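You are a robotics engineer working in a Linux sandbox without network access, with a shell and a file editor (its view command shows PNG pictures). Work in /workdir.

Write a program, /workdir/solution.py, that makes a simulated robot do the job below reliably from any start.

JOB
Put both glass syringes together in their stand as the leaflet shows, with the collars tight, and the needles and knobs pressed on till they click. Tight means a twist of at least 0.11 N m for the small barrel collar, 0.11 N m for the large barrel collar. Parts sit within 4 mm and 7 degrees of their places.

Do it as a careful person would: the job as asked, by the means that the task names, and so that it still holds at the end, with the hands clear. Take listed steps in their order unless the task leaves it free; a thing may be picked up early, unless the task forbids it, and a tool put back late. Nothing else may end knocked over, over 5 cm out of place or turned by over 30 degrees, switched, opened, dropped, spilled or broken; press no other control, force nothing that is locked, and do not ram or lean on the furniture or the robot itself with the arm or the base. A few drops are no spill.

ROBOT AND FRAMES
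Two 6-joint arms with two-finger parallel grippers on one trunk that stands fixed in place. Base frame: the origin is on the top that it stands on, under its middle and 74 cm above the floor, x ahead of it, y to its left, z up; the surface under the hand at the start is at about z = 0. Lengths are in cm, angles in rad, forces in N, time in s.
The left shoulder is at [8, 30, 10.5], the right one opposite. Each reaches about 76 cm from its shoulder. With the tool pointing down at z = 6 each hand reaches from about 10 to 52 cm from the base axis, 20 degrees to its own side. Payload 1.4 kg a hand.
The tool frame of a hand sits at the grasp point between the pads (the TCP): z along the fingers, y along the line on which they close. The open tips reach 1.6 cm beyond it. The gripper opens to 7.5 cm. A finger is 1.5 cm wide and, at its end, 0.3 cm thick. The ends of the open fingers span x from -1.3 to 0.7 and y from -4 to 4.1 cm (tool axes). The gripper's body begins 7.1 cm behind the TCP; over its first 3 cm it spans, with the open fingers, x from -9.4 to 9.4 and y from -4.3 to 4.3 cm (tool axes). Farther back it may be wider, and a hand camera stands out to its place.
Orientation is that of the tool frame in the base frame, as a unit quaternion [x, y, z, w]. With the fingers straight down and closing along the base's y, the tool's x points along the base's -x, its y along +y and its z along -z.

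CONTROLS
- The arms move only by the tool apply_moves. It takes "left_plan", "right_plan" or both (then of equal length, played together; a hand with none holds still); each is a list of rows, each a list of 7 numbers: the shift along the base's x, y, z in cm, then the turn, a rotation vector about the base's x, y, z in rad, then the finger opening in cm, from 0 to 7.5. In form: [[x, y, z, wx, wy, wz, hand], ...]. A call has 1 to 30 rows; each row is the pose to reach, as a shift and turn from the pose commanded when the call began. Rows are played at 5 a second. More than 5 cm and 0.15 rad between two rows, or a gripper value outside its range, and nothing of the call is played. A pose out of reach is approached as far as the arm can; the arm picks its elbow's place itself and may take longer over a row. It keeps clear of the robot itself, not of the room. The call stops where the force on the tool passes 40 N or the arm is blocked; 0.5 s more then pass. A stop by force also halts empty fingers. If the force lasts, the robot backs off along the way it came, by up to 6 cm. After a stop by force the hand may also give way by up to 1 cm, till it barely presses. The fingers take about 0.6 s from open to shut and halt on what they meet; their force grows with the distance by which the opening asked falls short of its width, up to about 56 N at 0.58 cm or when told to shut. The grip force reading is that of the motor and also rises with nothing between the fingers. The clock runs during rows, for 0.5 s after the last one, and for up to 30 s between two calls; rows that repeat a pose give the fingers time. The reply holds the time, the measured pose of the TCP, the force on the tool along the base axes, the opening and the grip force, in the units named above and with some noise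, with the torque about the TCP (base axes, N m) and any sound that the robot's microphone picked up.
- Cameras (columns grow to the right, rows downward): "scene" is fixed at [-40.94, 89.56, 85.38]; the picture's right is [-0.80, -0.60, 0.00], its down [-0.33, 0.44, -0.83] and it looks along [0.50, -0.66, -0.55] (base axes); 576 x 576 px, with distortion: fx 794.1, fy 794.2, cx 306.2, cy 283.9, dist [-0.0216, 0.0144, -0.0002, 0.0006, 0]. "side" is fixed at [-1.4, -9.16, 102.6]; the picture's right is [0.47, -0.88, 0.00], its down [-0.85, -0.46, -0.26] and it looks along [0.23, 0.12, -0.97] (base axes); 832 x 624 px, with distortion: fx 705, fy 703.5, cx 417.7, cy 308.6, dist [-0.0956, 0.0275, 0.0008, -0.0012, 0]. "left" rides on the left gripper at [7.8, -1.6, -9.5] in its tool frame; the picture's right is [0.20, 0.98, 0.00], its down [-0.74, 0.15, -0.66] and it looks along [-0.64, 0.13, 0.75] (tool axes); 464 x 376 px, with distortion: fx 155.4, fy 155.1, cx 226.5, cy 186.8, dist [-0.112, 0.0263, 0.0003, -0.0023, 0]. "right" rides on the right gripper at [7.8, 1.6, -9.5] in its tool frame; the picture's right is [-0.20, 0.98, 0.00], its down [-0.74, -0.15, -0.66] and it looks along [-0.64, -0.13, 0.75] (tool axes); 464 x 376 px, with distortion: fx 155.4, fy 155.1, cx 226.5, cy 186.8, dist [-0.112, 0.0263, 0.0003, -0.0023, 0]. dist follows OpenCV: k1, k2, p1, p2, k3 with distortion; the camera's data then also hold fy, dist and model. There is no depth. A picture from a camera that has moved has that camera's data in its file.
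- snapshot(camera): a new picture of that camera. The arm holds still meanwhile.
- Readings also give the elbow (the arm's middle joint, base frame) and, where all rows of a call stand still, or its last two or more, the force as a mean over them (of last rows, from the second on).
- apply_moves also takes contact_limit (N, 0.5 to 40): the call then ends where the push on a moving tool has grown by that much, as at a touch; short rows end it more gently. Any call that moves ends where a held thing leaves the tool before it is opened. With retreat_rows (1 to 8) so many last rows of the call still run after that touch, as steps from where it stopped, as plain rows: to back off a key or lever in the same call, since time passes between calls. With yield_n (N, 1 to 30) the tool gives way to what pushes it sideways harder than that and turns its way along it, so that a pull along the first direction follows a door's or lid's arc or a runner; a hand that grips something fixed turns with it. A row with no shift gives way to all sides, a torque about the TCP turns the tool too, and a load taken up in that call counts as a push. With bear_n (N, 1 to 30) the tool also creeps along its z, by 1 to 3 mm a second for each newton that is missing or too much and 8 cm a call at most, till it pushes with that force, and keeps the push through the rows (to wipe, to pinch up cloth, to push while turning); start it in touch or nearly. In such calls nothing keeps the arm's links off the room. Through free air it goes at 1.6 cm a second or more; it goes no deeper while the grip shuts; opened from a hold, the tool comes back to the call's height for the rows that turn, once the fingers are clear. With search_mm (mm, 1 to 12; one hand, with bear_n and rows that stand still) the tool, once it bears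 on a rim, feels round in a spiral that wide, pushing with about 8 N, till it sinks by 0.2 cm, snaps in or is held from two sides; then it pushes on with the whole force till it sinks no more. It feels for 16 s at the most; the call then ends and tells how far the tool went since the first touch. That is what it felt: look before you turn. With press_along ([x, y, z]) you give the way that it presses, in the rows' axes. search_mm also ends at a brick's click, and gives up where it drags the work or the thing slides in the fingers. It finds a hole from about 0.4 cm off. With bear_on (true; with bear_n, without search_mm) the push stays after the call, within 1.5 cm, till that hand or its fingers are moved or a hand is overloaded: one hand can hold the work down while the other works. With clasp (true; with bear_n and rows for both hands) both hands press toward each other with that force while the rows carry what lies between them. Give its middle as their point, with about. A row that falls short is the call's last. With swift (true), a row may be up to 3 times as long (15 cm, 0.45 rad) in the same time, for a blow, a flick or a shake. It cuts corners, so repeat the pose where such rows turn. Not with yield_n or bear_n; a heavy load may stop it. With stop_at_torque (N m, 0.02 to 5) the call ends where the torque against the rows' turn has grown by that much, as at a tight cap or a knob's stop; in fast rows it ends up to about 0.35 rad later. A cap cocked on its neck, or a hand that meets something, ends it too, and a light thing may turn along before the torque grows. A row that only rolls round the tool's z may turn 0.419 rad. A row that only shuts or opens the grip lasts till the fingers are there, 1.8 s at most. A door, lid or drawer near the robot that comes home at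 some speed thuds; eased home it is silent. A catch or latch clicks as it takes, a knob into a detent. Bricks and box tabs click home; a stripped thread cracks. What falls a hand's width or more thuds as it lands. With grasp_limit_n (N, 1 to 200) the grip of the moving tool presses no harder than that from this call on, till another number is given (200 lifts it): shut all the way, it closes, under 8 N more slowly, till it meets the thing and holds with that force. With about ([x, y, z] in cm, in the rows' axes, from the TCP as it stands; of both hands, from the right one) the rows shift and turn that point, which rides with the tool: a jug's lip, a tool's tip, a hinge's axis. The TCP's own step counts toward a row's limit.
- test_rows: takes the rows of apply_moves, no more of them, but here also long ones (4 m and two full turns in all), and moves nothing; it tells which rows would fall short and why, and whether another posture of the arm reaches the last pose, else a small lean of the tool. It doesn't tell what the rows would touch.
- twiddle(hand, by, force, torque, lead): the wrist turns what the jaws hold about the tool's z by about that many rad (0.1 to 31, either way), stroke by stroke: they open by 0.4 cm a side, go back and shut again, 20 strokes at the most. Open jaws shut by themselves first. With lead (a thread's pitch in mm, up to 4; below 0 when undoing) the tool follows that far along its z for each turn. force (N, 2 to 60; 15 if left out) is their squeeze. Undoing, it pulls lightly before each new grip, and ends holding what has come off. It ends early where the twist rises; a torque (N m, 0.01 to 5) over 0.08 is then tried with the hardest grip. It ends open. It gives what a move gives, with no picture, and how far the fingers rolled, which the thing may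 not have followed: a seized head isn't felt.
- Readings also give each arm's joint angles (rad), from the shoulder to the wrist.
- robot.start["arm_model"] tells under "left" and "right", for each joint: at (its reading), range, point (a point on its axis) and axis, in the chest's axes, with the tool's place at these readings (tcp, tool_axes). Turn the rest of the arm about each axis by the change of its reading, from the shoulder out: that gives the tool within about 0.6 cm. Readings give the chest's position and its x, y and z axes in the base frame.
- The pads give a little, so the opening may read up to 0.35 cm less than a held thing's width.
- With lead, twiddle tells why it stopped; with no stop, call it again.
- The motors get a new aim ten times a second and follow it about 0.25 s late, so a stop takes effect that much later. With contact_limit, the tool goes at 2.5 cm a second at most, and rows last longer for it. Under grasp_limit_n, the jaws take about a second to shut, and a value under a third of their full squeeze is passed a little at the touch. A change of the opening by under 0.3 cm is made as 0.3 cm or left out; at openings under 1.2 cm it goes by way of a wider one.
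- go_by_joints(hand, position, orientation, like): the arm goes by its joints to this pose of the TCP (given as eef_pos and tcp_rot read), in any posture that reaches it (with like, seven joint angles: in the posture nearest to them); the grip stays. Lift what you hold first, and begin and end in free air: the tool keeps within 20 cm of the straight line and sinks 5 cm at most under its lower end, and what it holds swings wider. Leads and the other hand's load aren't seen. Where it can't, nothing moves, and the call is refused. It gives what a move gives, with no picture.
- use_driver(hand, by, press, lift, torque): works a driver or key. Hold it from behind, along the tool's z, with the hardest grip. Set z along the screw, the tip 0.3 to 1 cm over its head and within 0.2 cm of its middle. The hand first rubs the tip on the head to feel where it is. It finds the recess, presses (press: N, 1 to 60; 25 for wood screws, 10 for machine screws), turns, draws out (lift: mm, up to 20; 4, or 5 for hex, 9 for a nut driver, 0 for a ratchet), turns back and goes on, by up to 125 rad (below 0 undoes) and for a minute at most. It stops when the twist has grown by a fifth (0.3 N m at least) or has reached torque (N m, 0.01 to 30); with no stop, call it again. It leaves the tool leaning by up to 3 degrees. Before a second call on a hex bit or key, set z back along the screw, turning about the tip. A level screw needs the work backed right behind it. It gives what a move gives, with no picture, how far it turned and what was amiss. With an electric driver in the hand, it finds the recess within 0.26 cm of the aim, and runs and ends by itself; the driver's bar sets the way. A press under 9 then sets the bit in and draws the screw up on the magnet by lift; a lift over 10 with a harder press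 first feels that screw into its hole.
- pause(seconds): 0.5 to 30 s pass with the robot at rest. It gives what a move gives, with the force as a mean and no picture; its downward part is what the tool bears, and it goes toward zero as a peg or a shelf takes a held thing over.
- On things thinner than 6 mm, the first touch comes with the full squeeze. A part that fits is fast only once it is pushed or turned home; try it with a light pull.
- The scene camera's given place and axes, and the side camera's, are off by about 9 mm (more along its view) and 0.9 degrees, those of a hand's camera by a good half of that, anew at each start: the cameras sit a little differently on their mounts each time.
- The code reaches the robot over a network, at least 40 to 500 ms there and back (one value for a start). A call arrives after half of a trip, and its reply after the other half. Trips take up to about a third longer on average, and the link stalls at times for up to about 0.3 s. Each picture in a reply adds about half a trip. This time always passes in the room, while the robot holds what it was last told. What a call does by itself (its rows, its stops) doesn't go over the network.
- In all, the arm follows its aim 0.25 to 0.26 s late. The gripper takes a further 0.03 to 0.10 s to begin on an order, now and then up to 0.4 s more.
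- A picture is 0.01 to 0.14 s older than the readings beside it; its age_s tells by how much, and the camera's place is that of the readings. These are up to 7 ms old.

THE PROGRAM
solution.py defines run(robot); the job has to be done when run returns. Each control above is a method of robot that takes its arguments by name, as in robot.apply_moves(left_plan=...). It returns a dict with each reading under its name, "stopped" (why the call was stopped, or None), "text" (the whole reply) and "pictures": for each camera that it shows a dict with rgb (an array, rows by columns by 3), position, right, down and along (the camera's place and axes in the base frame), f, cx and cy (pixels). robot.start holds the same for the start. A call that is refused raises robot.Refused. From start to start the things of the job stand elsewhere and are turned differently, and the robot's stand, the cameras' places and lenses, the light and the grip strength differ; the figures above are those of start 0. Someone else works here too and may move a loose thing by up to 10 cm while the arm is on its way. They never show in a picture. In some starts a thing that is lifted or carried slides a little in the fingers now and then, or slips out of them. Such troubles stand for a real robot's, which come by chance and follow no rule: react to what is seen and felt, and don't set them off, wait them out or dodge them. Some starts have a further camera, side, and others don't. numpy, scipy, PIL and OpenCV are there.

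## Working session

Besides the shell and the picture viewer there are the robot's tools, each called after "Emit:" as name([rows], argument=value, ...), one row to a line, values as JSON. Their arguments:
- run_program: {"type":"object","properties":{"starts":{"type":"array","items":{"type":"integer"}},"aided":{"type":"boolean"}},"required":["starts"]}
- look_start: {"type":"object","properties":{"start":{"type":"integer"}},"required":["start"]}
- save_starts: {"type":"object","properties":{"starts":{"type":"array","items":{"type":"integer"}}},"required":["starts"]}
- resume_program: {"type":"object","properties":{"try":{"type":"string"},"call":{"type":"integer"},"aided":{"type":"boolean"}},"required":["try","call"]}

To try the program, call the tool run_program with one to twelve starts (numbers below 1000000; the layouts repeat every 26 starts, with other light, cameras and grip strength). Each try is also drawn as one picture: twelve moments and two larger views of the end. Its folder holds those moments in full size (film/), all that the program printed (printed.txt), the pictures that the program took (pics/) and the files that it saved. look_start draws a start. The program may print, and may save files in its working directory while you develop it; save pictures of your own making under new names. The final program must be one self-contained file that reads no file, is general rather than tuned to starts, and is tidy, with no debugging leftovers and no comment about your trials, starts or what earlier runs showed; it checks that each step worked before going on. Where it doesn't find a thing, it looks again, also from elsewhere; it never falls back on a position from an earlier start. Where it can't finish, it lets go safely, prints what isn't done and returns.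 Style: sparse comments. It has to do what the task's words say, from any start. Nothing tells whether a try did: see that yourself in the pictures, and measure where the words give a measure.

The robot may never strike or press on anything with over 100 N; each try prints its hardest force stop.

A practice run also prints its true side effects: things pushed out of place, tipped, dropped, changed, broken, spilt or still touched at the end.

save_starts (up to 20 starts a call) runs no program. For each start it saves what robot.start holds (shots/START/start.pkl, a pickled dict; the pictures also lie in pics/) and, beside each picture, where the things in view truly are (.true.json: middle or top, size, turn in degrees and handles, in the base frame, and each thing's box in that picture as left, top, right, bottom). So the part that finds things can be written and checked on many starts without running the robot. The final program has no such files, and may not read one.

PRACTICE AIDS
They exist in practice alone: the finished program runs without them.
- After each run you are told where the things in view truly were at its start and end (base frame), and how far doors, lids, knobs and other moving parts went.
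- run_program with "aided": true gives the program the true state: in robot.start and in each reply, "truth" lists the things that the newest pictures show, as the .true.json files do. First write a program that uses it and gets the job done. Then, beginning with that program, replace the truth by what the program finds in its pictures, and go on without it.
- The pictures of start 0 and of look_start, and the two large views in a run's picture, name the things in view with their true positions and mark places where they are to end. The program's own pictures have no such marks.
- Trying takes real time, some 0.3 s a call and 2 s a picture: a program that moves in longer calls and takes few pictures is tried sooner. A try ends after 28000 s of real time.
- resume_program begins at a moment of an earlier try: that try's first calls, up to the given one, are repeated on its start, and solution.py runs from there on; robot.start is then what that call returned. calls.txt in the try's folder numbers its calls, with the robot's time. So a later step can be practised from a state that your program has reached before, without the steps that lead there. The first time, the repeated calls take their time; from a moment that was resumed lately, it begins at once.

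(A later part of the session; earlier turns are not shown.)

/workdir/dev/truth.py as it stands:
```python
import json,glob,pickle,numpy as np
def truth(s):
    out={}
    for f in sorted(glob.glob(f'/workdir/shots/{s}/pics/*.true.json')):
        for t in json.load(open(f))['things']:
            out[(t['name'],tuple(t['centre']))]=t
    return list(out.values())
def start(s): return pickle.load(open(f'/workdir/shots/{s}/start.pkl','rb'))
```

```bash
cd /workdir; cp -r src dev/src_031; cat dev/ed.py; cat src/e_view.py src/e_wfit.py src/e_xmap.py; cat dev/dry.py
```

```text
def sub(f,*pairs):
    f='/workdir/src/'+f;s=open(f).read()
    for a,b in pairs:
        assert s.count(a)==1,(f,a,s.count(a))
        s=s.replace(a,b)
    open(f,'w').write(s)
def between(f,a,b=None):
    s=open('/workdir/src/'+f).read();i=s.index(a)
    return s[i:s.index(b,i)] if b else s[i:]


# ---------------------------------------------------------------- pictures

FINGER_HULL = np.array([(.9, 0, 1.6), (-.6, 0, 1.6), (.9, .35, 1.6), (-5, 0, -3.7), (1, 2.4, -4.6), (-9.4, 0, -5.5),
                        (1, 2.4, -7), (1, 0, -7)])
PALM_HULL = np.array(list(itertools.product((-9, 1), (-4.6, 4.6), (-6.3, -8.8))))
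WRIST_HULL = np.array(list(itertools.product((-4.4, -1.4), (-3, 3), (-8, -15))))
TABLE_CELLS = np.array(list(itertools.product(np.arange(2, 60, 2.5), np.arange(-60, 56, 2.5), [0])))
TRUNK = np.array([(6, y, z, 4) for y in (-30, 30) for z in (3, 7, 11)] + [(0, 0, 3, 5)]
                 + [(-.42 * h, 0, 8 + h, 3) for h in np.arange(0, 40, 1.5)])


class View:
    """A hand camera's picture with the arm's state when it was taken."""

    def __init__(self, picture, arm, other):
        self.arm, self.motors, self.play, self.width = arm, arm.motors_of(picture), arm.play, arm.width
        self.other = other, other.motors, other.width
        self.rgb = np.ascontiguousarray(picture['rgb'][..., :3])
        self.size = vec(*self.rgb.shape[1::-1])
        self.focal = vec(picture['f'], picture.get('fy', picture['f']))
        self.centre = vec(picture['cx'], picture['cy'])
        self.bend = vec(*picture.get('dist', np.zeros(5)))
        self.smooth = cv2.GaussianBlur(self.rgb.astype(np.float32), (0, 0), .6)
        self.place()
        self.mask_robot()

    def place(self):
        self.links = self.arm.to_links(self.motors, self.play)
        self.eye, self.axes = self.arm.lens(self.links)

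    def jacobian(self, point):
        return self.arm.jacobian(point, self.links, self.play, lens=True)

    def pixels(self, X):
        z = np.maximum(X[..., 2], 1e-3)
        x, y = X[..., 0] / z, X[..., 1] / z
        r = np.minimum(x * x + y * y, 9)
        k1, k2, p1, p2, k3 = self.bend
        g = 1 + r * (k1 + r * (k2 + r * k3))
        return np.stack([x * g + 2 * p1 * x * y + p2 * (r + 2 * x * x),
                         y * g + p1 * (r + 2 * y * y) + 2 * p2 * x * y], -1) * self.focal + self.centre

    def project(self, P):
        return self.pixels((P - self.eye) @ self.axes)

    def bearings(self, uv):
        """Unit rays in the camera's own axes."""
        X = np.c_[(uv - self.centre) / self.focal, np.ones(len(uv))]
        for _ in range(25):
            X[:, :2] += .7 * (uv - self.pixels(X)) / self.focal
        return unit(X)

    def mask_robot(self):
        """Draws how far each pixel is free of the robot."""
        other, motors, width = self.other
        S = np.vstack([other.spheres(other.to_links(motors, 0), width, NO_LOAD), self.arm.spheres(self.links)[-13:], TRUNK])
        ray, far = unit(S[:, :3] - self.eye), norm(S[:, :3] - self.eye)
        u = unit(np.cross(ray, self.axes[:, 0]))
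        a = np.linspace(0, 2 * math.pi, 12)[:, None, None]
        wide = np.tan(np.arcsin(np.minimum((S[:, 3] + .4) / far, .9)))[:, None]
        rims = self.pixels((ray + wide * (np.cos(a) * u + np.sin(a) * np.cross(ray, u))) @ self.axes)
        self.depth = np.full(self.rgb.shape[:2], 1e3, np.float32)
        for i in np.argsort(-far):
            if ray[i] @ self.axes[:, 2] > .25:
                cv2.fillConvexPoly(self.depth, cv2.convexHull(rims[:, i].clip(-900, 1400).astype(np.int32)), far[i] - S[i, 3])
        p, R = self.arm.pose(self.links)
        cover = np.zeros(self.rgb.shape[:2], np.uint8)
        finger = FINGER_HULL + [0, self.width / 2, 0]
        for corners in (finger, finger * [1, -1, 1], PALM_HULL, WRIST_HULL):
            cv2.fillConvexPoly(cover, cv2.convexHull(self.project(corners @ R.T + p).round().astype(np.int32)), 1)
        self.depth[cv2.dilate(cover, np.ones((7, 7))) > 0] = 0

    def sees(self, P, border=4):
        """Whether the points lie in the free part of the picture, and their pixels."""
        X = (P - self.eye) @ self.axes
        uv, far = self.pixels(X), norm(X)
        inside = (X[..., 2] > .42 * far) & np.all((uv > border) & (uv < self.size - 1 - border), -1)
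        return inside & (self.at(self.depth, uv) > far), uv

    def at(self, image, uv):
        i = np.clip(uv + .5, 0, self.size - 1).astype(int)
        return image[i[..., 1], i[..., 0]]

    def peaks(self, uv, normals, reach, rising=False, keep=4):
        """Offsets and strengths of the clearest edges across each point; rising ones lead from dark to bright."""
        offsets = np.arange(-reach - 1, reach + 1.01, .5)
        line = uv[:, None] + offsets[:, None] * normals[:, None]
        maps = [(line + k * normals[:, None, ::-1] * [-1, 1]).astype(np.float32) for k in (-1, 0, 1)]
        S = sum(cv2.remap(self.smooth, m, None, cv2.INTER_CUBIC, borderMode=cv2.BORDER_REPLICATE) for m in maps) / 3
        G = S[:, 2:] - S[:, :-2]
        G = np.where(S[:, :-2].max(2) < 130, G.max(2) - 6, 0) if rising else np.sqrt((G * G).mean(2) + 2 * G.var(2))
        a, b, c = G[:, :-2], G[:, 1:-1], G[:, 2:]
        places = offsets[2:-2] + .25 * (a - c) / np.minimum(a - 2 * b + c, -1e-6)
        strength = np.where((b > a) & (b >= c) & (b > 3), np.minimum(b / 25, 1), 0)
        best = np.argsort(-strength * b, 1)[:, :keep]
        return np.take_along_axis(places, best, 1), np.take_along_axis(strength, best, 1)

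    def edges(self, P, T, origin):
        """Pixels and normals of edge points, and how far a shift or turn about origin moves them across."""
        uv = self.project(P)
        normals = unit(self.project(P + .02 * T) - uv)[:, ::-1] * [-1, 1]
        g = ((self.project(P[:, None] + 1e-3 * np.eye(3)) - uv[:, None]) * normals[:, None]).sum(-1) * 1e3
        return uv, normals, np.c_[g, np.cross(P - origin, g)]

    def features(self):
        grey = cv2.cvtColor(self.rgb, cv2.COLOR_RGB2GRAY)
        grey = np.clip(grey * (200.0 / max(np.percentile(grey, 90), 1)), 0, 255).astype(np.uint8)
        free = cv2.erode((self.depth > 500).astype(np.uint8), np.ones((15, 15)))
        points, looks = cv2.SIFT_create(contrastThreshold=.02).detectAndCompute(grey, free)
        if len(points) < 2:
            return np.zeros((2, 3)), np.zeros((2, 128))
        return self.bearings(np.array([p.pt for p in points])), np.sqrt(looks / looks.sum(1, keepdims=True))

    def colours(self):
        """Per pixel: how surely it is not the blue table, how dark it is beside the table, and one."""
        rgb = self.smooth + 8
        tint, light = np.log(rgb[..., 2] / rgb[..., 0]), np.log(rgb[..., 0] + rgb[..., 1])
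        seen, uv = self.sees(TABLE_CELLS)
        samples = self.at(tint, uv[seen])
        blue = np.median(samples[samples > .35]) if (samples > .35).sum() > 10 else .7
        table = np.clip((tint - .42 * blue) / (.2 * blue), 0, 1) * (rgb[..., 1] > rgb[..., 0] * 1.08) * (self.depth > 500)
        table = table.astype(np.float32)
        usual = (light * table).sum() / (table.sum() + 1)
        near = (cv2.GaussianBlur(light * table, (0, 0), 20) + .01 * usual) / (cv2.GaussianBlur(table, (0, 0), 20) + .01)
        return np.dstack([1 - table, np.clip(-2 * (light - near) - .3, 0, 1), np.ones_like(table)])


# ---------------------------------------------------------------- fitting the belief to pictures

FINGER_EDGES = np.array([(-.582, 0, 1.306, -4.273, .02, -3.697), (.756, 1.941, -4.339, .77, .76, -1.552),
                         (.87, .482, -.596, .801, .191, 1.202)]).reshape(-1, 2, 3)
NEAR_FINGER_EDGES = np.array([(.715, 2.282, -6.792, .782, 2.206, -5.197), (.684, -2.41, -6.433, .668, -3.201, -6.445),
                              (.45, .119, 1.592, .048, .091, 1.59)]).reshape(-1, 2, 3)
WRIST_EDGES = np.array([(-3.192, 2.596, -10.066, -3.017, 2.528, -8.862), (-3.98, -2.784, -8.782, -3.861, -2.792, -9.934),
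                        (.005, -.439, -7.112, -.092, -2.767, -7.073)]).reshape(-1, 2, 3)


def hand_edges(hand, width):
    """Points and tangents of the hand's silhouette in its own camera, in tool axes."""
    out = [0, width / 2, 0]
    near = np.vstack([(FINGER_EDGES + out)[[width > 3, True, True]], (NEAR_FINGER_EDGES + out)[[True, width > 3, width > 3]],
                      WRIST_EDGES[[True, True, width > 6]]])
    far = (FINGER_EDGES + out)[[width > 6, width > 3, width > 6], ::-1] * [1, -1, 1]
    ends = (np.vstack([near, far]) * [1, SIDE[hand], 1])[:, ::SIDE[hand]]
    P = [np.linspace(a, b, max(3, int(3 * norm(b - a)))) for a, b in ends]
    return np.vstack(P), np.repeat(unit(ends[:, 1] - ends[:, 0]), [len(p) for p in P], 0)


def assign(places, strength, expected, spread):
    """Where each edge is taken to be, and how surely."""
    w = strength * np.exp(-.5 * ((places - expected[:, None]) / np.reshape(spread, (-1, 1))) ** 2)
    return (w * places).sum(1) / (w.sum(1) + 1e-9), w.sum(1) / (w.sum(1) + .15)


def fit_edges(belief, K, noise, sample):
    """Updates the belief by edges and returns how unlikely the change was. K gives the shifts and turns of bodies
    against the camera, noise what it leaves out; sample gives the edges' Jacobian in those terms and a search."""
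    x0, C = belief.x.copy(), K @ belief.P @ K.T + np.diag(noise ** 2)
    z, g = np.zeros(len(K)), np.zeros(len(K))
    for share in (1, .5, .2):
        J, search = sample()
        if not len(J):
            return 0.0
        doubt = np.minimum(np.sqrt(((J @ C) * J).sum(1)), 6)
        places, strength = search(math.ceil(3 + 2 * share * doubt.max()))
        places = places + (J @ (K @ (belief.x - x0)))[:, None]
        for k in (1, .85, .7, .55, .45, .35):
            spread = .6 + share * k * doubt
            y, w = assign(places, strength, J @ z, spread)
            w = w / (2 * spread ** 2)
            H = J.T @ (J * w[:, None])
            M = np.linalg.inv(np.eye(len(K)) + H @ C)
            g = M @ (J.T @ (w * y))
            z = C @ g
        belief.x = x0 + belief.P @ K.T @ g
    gain = belief.P @ K.T
    belief.P = belief.P - gain @ M @ H @ gain.T
    belief.P = (belief.P + belief.P.T) / 2
    return g @ z / 2


def fit_hand(view):
    """Finds how the camera sits on the hand."""
    arm = view.arm
    P, T = hand_edges(arm.hand, view.width)
    tcp = arm.pose(view.links)[0]

    def sample():
        view.place()
        p, R = arm.pose(view.links)
        uv, normals, J = view.edges(P @ R.T + p, T @ R.T, p)
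        return J, lambda reach: view.peaks(uv, normals, reach, rising=True)

    fit_edges(arm.belief, arm.jacobian(tcp, view.links, view.play) - view.jacobian(tcp), np.repeat([.02, .001], 3), sample)


def match_views(views, belief):
    """Finds the arms' errors from features that several pictures share."""
    features, pairs = [view.features() for view in views], []
    for i, j in itertools.combinations(range(len(views)), 2):
        alike = features[i][1] @ features[j][1].T
        mate, top = alike.argmax(1), np.sort(alike, 1)[:, -2:]
        sure = (alike.argmax(0)[mate] == np.arange(len(mate))) & (1 - top[:, 1] < .6 * (1 - top[:, 0]))
        pairs += [(i, j, *features[i][0][k], *features[j][0][mate[k]]) for k in np.flatnonzero(sure)]
    if len(pairs) < 20:
        return
    pairs = np.array(pairs)
    i, j = pairs[:, :2].astype(int).T
    crowd = np.bincount(i * len(views) + j)[i * len(views) + j]
    x0, P0 = belief.save()
    for spread in vec(5, 4, 3, 2, 1.5, 1, .7, .5, .4, .3, .3) * DEG:
        for view in views:
            view.place()
        eyes, axes = np.array([v.eye for v in views]), np.array([v.axes for v in views])
        K = np.array([v.jacobian(v.eye) for v in views])
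        a, b = (axes[i] @ pairs[:, 2:5, None])[..., 0], (axes[j] @ pairs[:, 5:, None])[..., 0]
        base, n = eyes[j] - eyes[i], np.cross(a, b)
        scale = np.hypot(norm(np.cross(base, a)), norm(np.cross(base, b))) / math.sqrt(2) + 1e-6
        miss = (base * n).sum(1) / scale
        J = (np.einsum('na,nab->nb', np.c_[-n, np.cross(a, np.cross(b, base))], K[i])
             + np.einsum('na,nab->nb', np.c_[n, np.cross(b, np.cross(base, a))], K[j])) / scale[:, None]
        w = 1 / (1 + (miss / spread) ** 2 / 2) ** 2 / spread ** 2 / (3 + crowd / 15)
        belief.P = np.linalg.solve(np.eye(len(x0)) + P0 @ J.T @ (J * w[:, None]), P0)
        belief.x = x0 + belief.P @ J.T @ (w * (J @ (belief.x - x0) - miss))
    for view in views:
        view.place()


# ---------------------------------------------------------------- finding things on the table

CELL = .25
GRID = np.dstack(np.meshgrid(np.arange(-4, 82, CELL), np.arange(-86, 64, CELL), indexing='ij'))
HOLDS = {'barrel block': ('barrel', .4, 1), 'plunger block': ('plunger', .6, 1), 'needle block': ('needle', .6, .6)}


def grid_at(z):
    return np.dstack([GRID, np.full(GRID.shape[:2], z)]).astype(np.float32)


def table_map(views, heights, known=()):
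    """What the views agree to show at these heights, known things aside: not the table, something dark, and how well."""
    total = np.zeros(GRID.shape[:2] + (3,), np.float32)
    for view in views:
        view.place()
        colours = view.colours.copy()
        for thing in known:
            p, R = thing.frame()
            for solid in thing.opaque:
                X = (outline([solid], (view.eye - p) @ R, .5)[0] @ R.T + p - view.eye) @ view.axes
                X = X[X[:, 2] > .35 * norm(X)]
                if len(X):
                    cv2.fillConvexPoly(colours, cv2.convexHull(view.pixels(X).round().astype(np.int32)), (0, 0, 0))
        layers = []
        for z in heights:
            seen, uv = view.sees(grid_at(z))
            layers.append(seen[..., None] * cv2.remap(colours, uv.astype(np.float32), None, cv2.INTER_LINEAR))
        far = norm(grid_at(0) - view.eye)
        total += (np.minimum(1, (30 / far) ** 2) * np.clip(4 * view.eye[2] / far - .9, 0, 1))[..., None] * np.min(layers, 0)
    return total[..., 0] / (total[..., 2] + .005), total[..., 1] / (total[..., 2] + .005), total[..., 2]


def find_table(scene, views):
    """The walls stand at the table's right and far edges."""
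    solid, _, weight = table_map(views, [0])
    free = cv2.morphologyEx(((solid < .4) & (weight > .03)).astype(np.uint8), cv2.MORPH_OPEN, np.ones((7, 7)))
    _, labels, stats, _ = cv2.connectedComponentsWithStats(free)
    if len(stats) < 2:
        raise Trouble('the table is not seen')
    x, y = GRID[labels == 1 + stats[1:, cv2.CC_STAT_AREA].argmax()].T
    scene.wall, scene.left, scene.back = np.percentile(y, 1), np.percentile(y, 99.8), np.percentile(x, 99)


def footprint_scores(within, around, hx, hy, r, yaws, rim):
    """The mean of one map within a footprint less that of the other round it: best score and yaw for each cell."""
    n = int((math.hypot(hx, hy) + r + rim) / CELL) + 2
    P = np.dstack(np.meshgrid(*[np.arange(-n, n + 1) * CELL] * 2, [0], indexing='ij'))
    best, turn = np.full(within.shape, -9.0), np.zeros(within.shape)
    for yaw in yaws:
        gap = solid_gaps(P, np.array([[0, 0, -99, 99, hx, hy, r, yaw]]))[..., 0]
        inside, outside = (gap < -.1) * np.where(gap > -rim, 1, .4), (gap > .2) & (gap < rim)
        score = (cv2.filter2D(within.astype(np.float32), -1, inside / inside.sum())
                 - cv2.filter2D(around.astype(np.float32), -1, outside / outside.sum()))
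        best, turn = np.maximum(best, score), np.where(score > best, yaw, turn)
    return best, turn


def candidates(scene, thing, views, count):
    """Likely places of a thing that stands on the table: score, foot and yaw."""
    _, _, _, top, hx, hy, r, _ = thing.opaque[0]
    others = [t for t in scene.known() if isinstance(t.root, Thing) and t.root is not thing]
    heights = [0] if thing.kind == 'leaflet' else [top - .3] if r else [.2, top]
    solid, dark, weight = table_map(views, heights, [t for t in others if t.kind != 'leaflet'])
    black = thing.kind == 'knob' or thing.name == 'needle block'
    evidence = np.minimum(1, (solid + dark) * .62) ** 2 * np.minimum(1, .3 + 3 * dark) if black else np.maximum(solid - .6 * dark, 0) ** 3
    feet = np.vstack([ROBOT_FEET] + [t.upright()[:1] for t in others if t.parent is None])
    taken = solid_gaps(grid_at(.9), feet).min(-1) < .2
    taken |= (GRID[..., 1] < scene.wall) | (GRID[..., 1] > scene.left) | (GRID[..., 0] > scene.back)
    unknown = taken | (weight < .02)
    yaws = np.arange(-135, -44, 2) if thing.kind == 'leaflet' else np.arange(0, 180, 180 if r else 3)
    score, turn = footprint_scores(np.where(taken, 0, np.where(unknown, .3, evidence)), np.where(unknown, .3, evidence),
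                                   hx, hy, r, yaws * DEG, 2.5 if thing.kind == 'leaflet' else 1.3)
    places = []
    for _ in range(count):
        i = np.unravel_index(score.argmax(), score.shape)
        places.append((score[i], np.r_[GRID[i], 0], turn[i]))
        score[norm(GRID - GRID[i]) < (2.2 if r else 6)] = -9
    return places


def fill(scene, block):
    """Believes a block's parts to stand in it."""
    kind, z, share = HOLDS[block.name]
    for size in SIZES:
        scene[size + ' ' + kind].seat(block, z, SLOT[size] * share, spread_of(.04, .02, 1), 2)


def fit_stored(scene, views, things):
    """Fits things to earlier views; returns the mean support."""
    support = [np.zeros(1)]
    for view in views:
        scene.belief.fade(view.arm.jitter, 0, JITTER)
        scene.fit(view, things)
        support += scene.support(view, things)
        scene.belief.fade(view.arm.jitter, 0, JITTER)
    return np.concatenate(support).mean()


def find(scene, thing, views):
    """Tries the likely places of a thing against the views' edges and keeps the best, if it is good."""
    belief, trials = scene.belief, []
    first, last_yaw = thing.name in HOLDS and not thing.ever_found, thing.yaw
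    places = candidates(scene, thing, views, 4)
    saved = belief.save()
    for score, foot, yaw in places:
        if score < max(.18, places[0][0] - .35):
            continue
        yaw += math.pi * (abs(wrap(yaw - last_yaw)) > math.pi / 2)
        belief.restore(saved)
        thing.put(None, foot, rot(2, yaw), spread_of(.6, 0, 0, 2.5 * thing.oblong))
        shown = [len(scene.edges(view, [thing])[0][0]) for view in views]
        best = [views[i] for i in np.argsort(shown)[::-1][:5] if shown[i] > 6]
        support = fit_stored(scene, best, [thing])
        trials.append((support + .3 * score, support, belief.save(), thing.turn))
        note('   try', thing.name, thing.point(0), score, support, len(best))
    belief.restore(saved)
    thing.found = bool(trials) and max(t[1] for t in trials) > .5
    if thing.found:
        _, _, state, thing.turn = max(trials, key=lambda t: t[0])
        belief.restore(state)
        thing.ever_found = True
        if first:
            fill(scene, thing)
    return thing.found


def turn_round(scene, thing):
    """Swaps the ends of a block or the stand."""
    thing.turn = thing.turn @ rot(2, math.pi)


def ends_evidence(scene, thing, view):
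    """How much better the view fits the small and large ends as believed than swapped."""
    family, saved, scores = scene.family(thing), scene.belief.save(), []
    for _ in range(2):
        scene.belief.fade(view.arm.jitter, 0, JITTER)
        thing.wander(.2)
        scene.fit(view, family)
        scores.append((np.concatenate(scene.support(view, family)) - .5).sum())
        scene.belief.restore(saved)
        turn_round(scene, thing)
    return scores[0] - scores[1]
# the whole job on a make-believe robot without errors, pictures or contact: tests the planners
from lib import *
import lib
from truth import start
LOG=[]
def note(*w): LOG.append(' '.join('%.2f'%x if isinstance(x,float) else str(x) for x in w))
lib.note=note
class Fake:
    class Refused(Exception): pass
    def __init__(s,n):
        s.start=dict(start(n));s.st={k:v for k,v in s.start.items() if k!='pictures'};s.st.update(stopped=None,text='');s.calls=s.rows=0;s.q={};s.low={}
    def apply_moves(s,**k):
        s.calls+=1
        for h in SIDE:
            P=k.get(h+'_plan')
            if not P: continue
            P=np.array(P);assert len(P)<=30;s.rows+=len(P)
            d=np.diff(np.vstack([np.zeros(7),P]),axis=0);assert norm(d[:,:3]).max()<5
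            Rs=[np.eye(3)]+[exp_rot(r[3:6]) for r in P];assert max(norm(log_rot(b@a.T)) for a,b in zip(Rs,Rs[1:]))<.15
            arm=s.job.arms[h];p,R=forward(h,arm.motors);p=p+P[-1,:3];R=Rs[-1]@R;q=inverse(h,p,R);g=SIDE[h]
            assert np.isfinite(q).all()
            s.st[h+'_eef_pos']=p.tolist();s.st[h+'_joint angles']=[-g*q[0],q[1],0,q[2],q[3],g*q[4]+math.pi/2,g*q[5]]
            s.st[h+'_opening']=P[-1,6] or (arm.width if arm.held or getattr(arm,'shut',0) else 0)
        return dict(s.st)
def inject(job,n,rng=None):
    sc=job.scene;T=truth(n);by={t['name']:t for t in T};by.setdefault('leaflet',dict(centre=[63,np.mean([t['centre'][1] for t in T if 'block' in t['name'] or 'stand' in t['name']])],yaw=-90));knobs=[t for t in T if 'knob' in t['name']]
    for name in ON_TABLE+('leaflet',):
        th=sc[name];t={'stand':by['syringe stand'],'small collar':by['small barrel collar'],'large collar':by['large barrel collar'],'small knob':knobs[0],'large knob':knobs[1]}.get(name) or by[name]
        th.put(None,vec(*t['centre'][:2],0),rot(2,t['yaw']*DEG),np.zeros(6));th.ever_found=True
        if name in HOLDS: fill(sc,th)
    sc.wall=min(-41.8,np.mean([t['centre'][1] for t in T if 'block' in t['name'] or 'stand' in t['name']])-60)
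class Dry(Job):
    def observe(self,arms,*needed):
        for a in self.arms.values(): self.weigh(a)
        self.robot.calls+=len(arms);return []
    def close_on(self,arm,part):
        arm.shut=1;arm.width=self.robot.st[arm.hand+'_opening']=width(part)-.1;self.grip(arm,0);return True
    def lower(self,arm,goal,depth,step,strain):
        if strain==.55: depth-=.5
        self.line(arm,*goal(-depth));return depth
    def press(self,*a): return True
    def drive(self,plan,collar):
        self.regrip(plan,collar,plan.first);self.swing(plan,collar,self.stroke_left(plan),.9);self.regrip(plan,collar,plan.first);collar.screwed+=11*(collar.size=='large' or collar.undone)
def dry(n,cls=Dry):
    LOG.clear();r=Fake(n);job=r.job=cls(r);inject(job,n);t0=time.time();job.unfold();job.surveyed=True
    try: job.work();job.leave();res=str([title(*s) for s in job.open_steps()])
    except Trouble as e: res='FAILED %s'%e
    return job,r,res,time.time()-t0
if __name__=='__main__':
    for n in map(int,sys.argv[1:]):
        job,r,res,dt=dry(n)
        plans=[l.split() for l in LOG if l.startswith('plan')]
        print(n,res,'calls',r.calls,'rows',r.rows,'%.0fs'%dt,'|',' '.join((p[3][0]+p[4]) if p[1]!='screwing' else 'S'+p[2][0]+p[3]+''.join(x+',' for x in p[6:]) for p in plans),'|',collections.Counter(l[:30] for l in LOG if l.startswith('no ')).most_common(),flush=True)
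        open('/tmp/dry%d.log'%n,'w').write('\n'.join(LOG))
```

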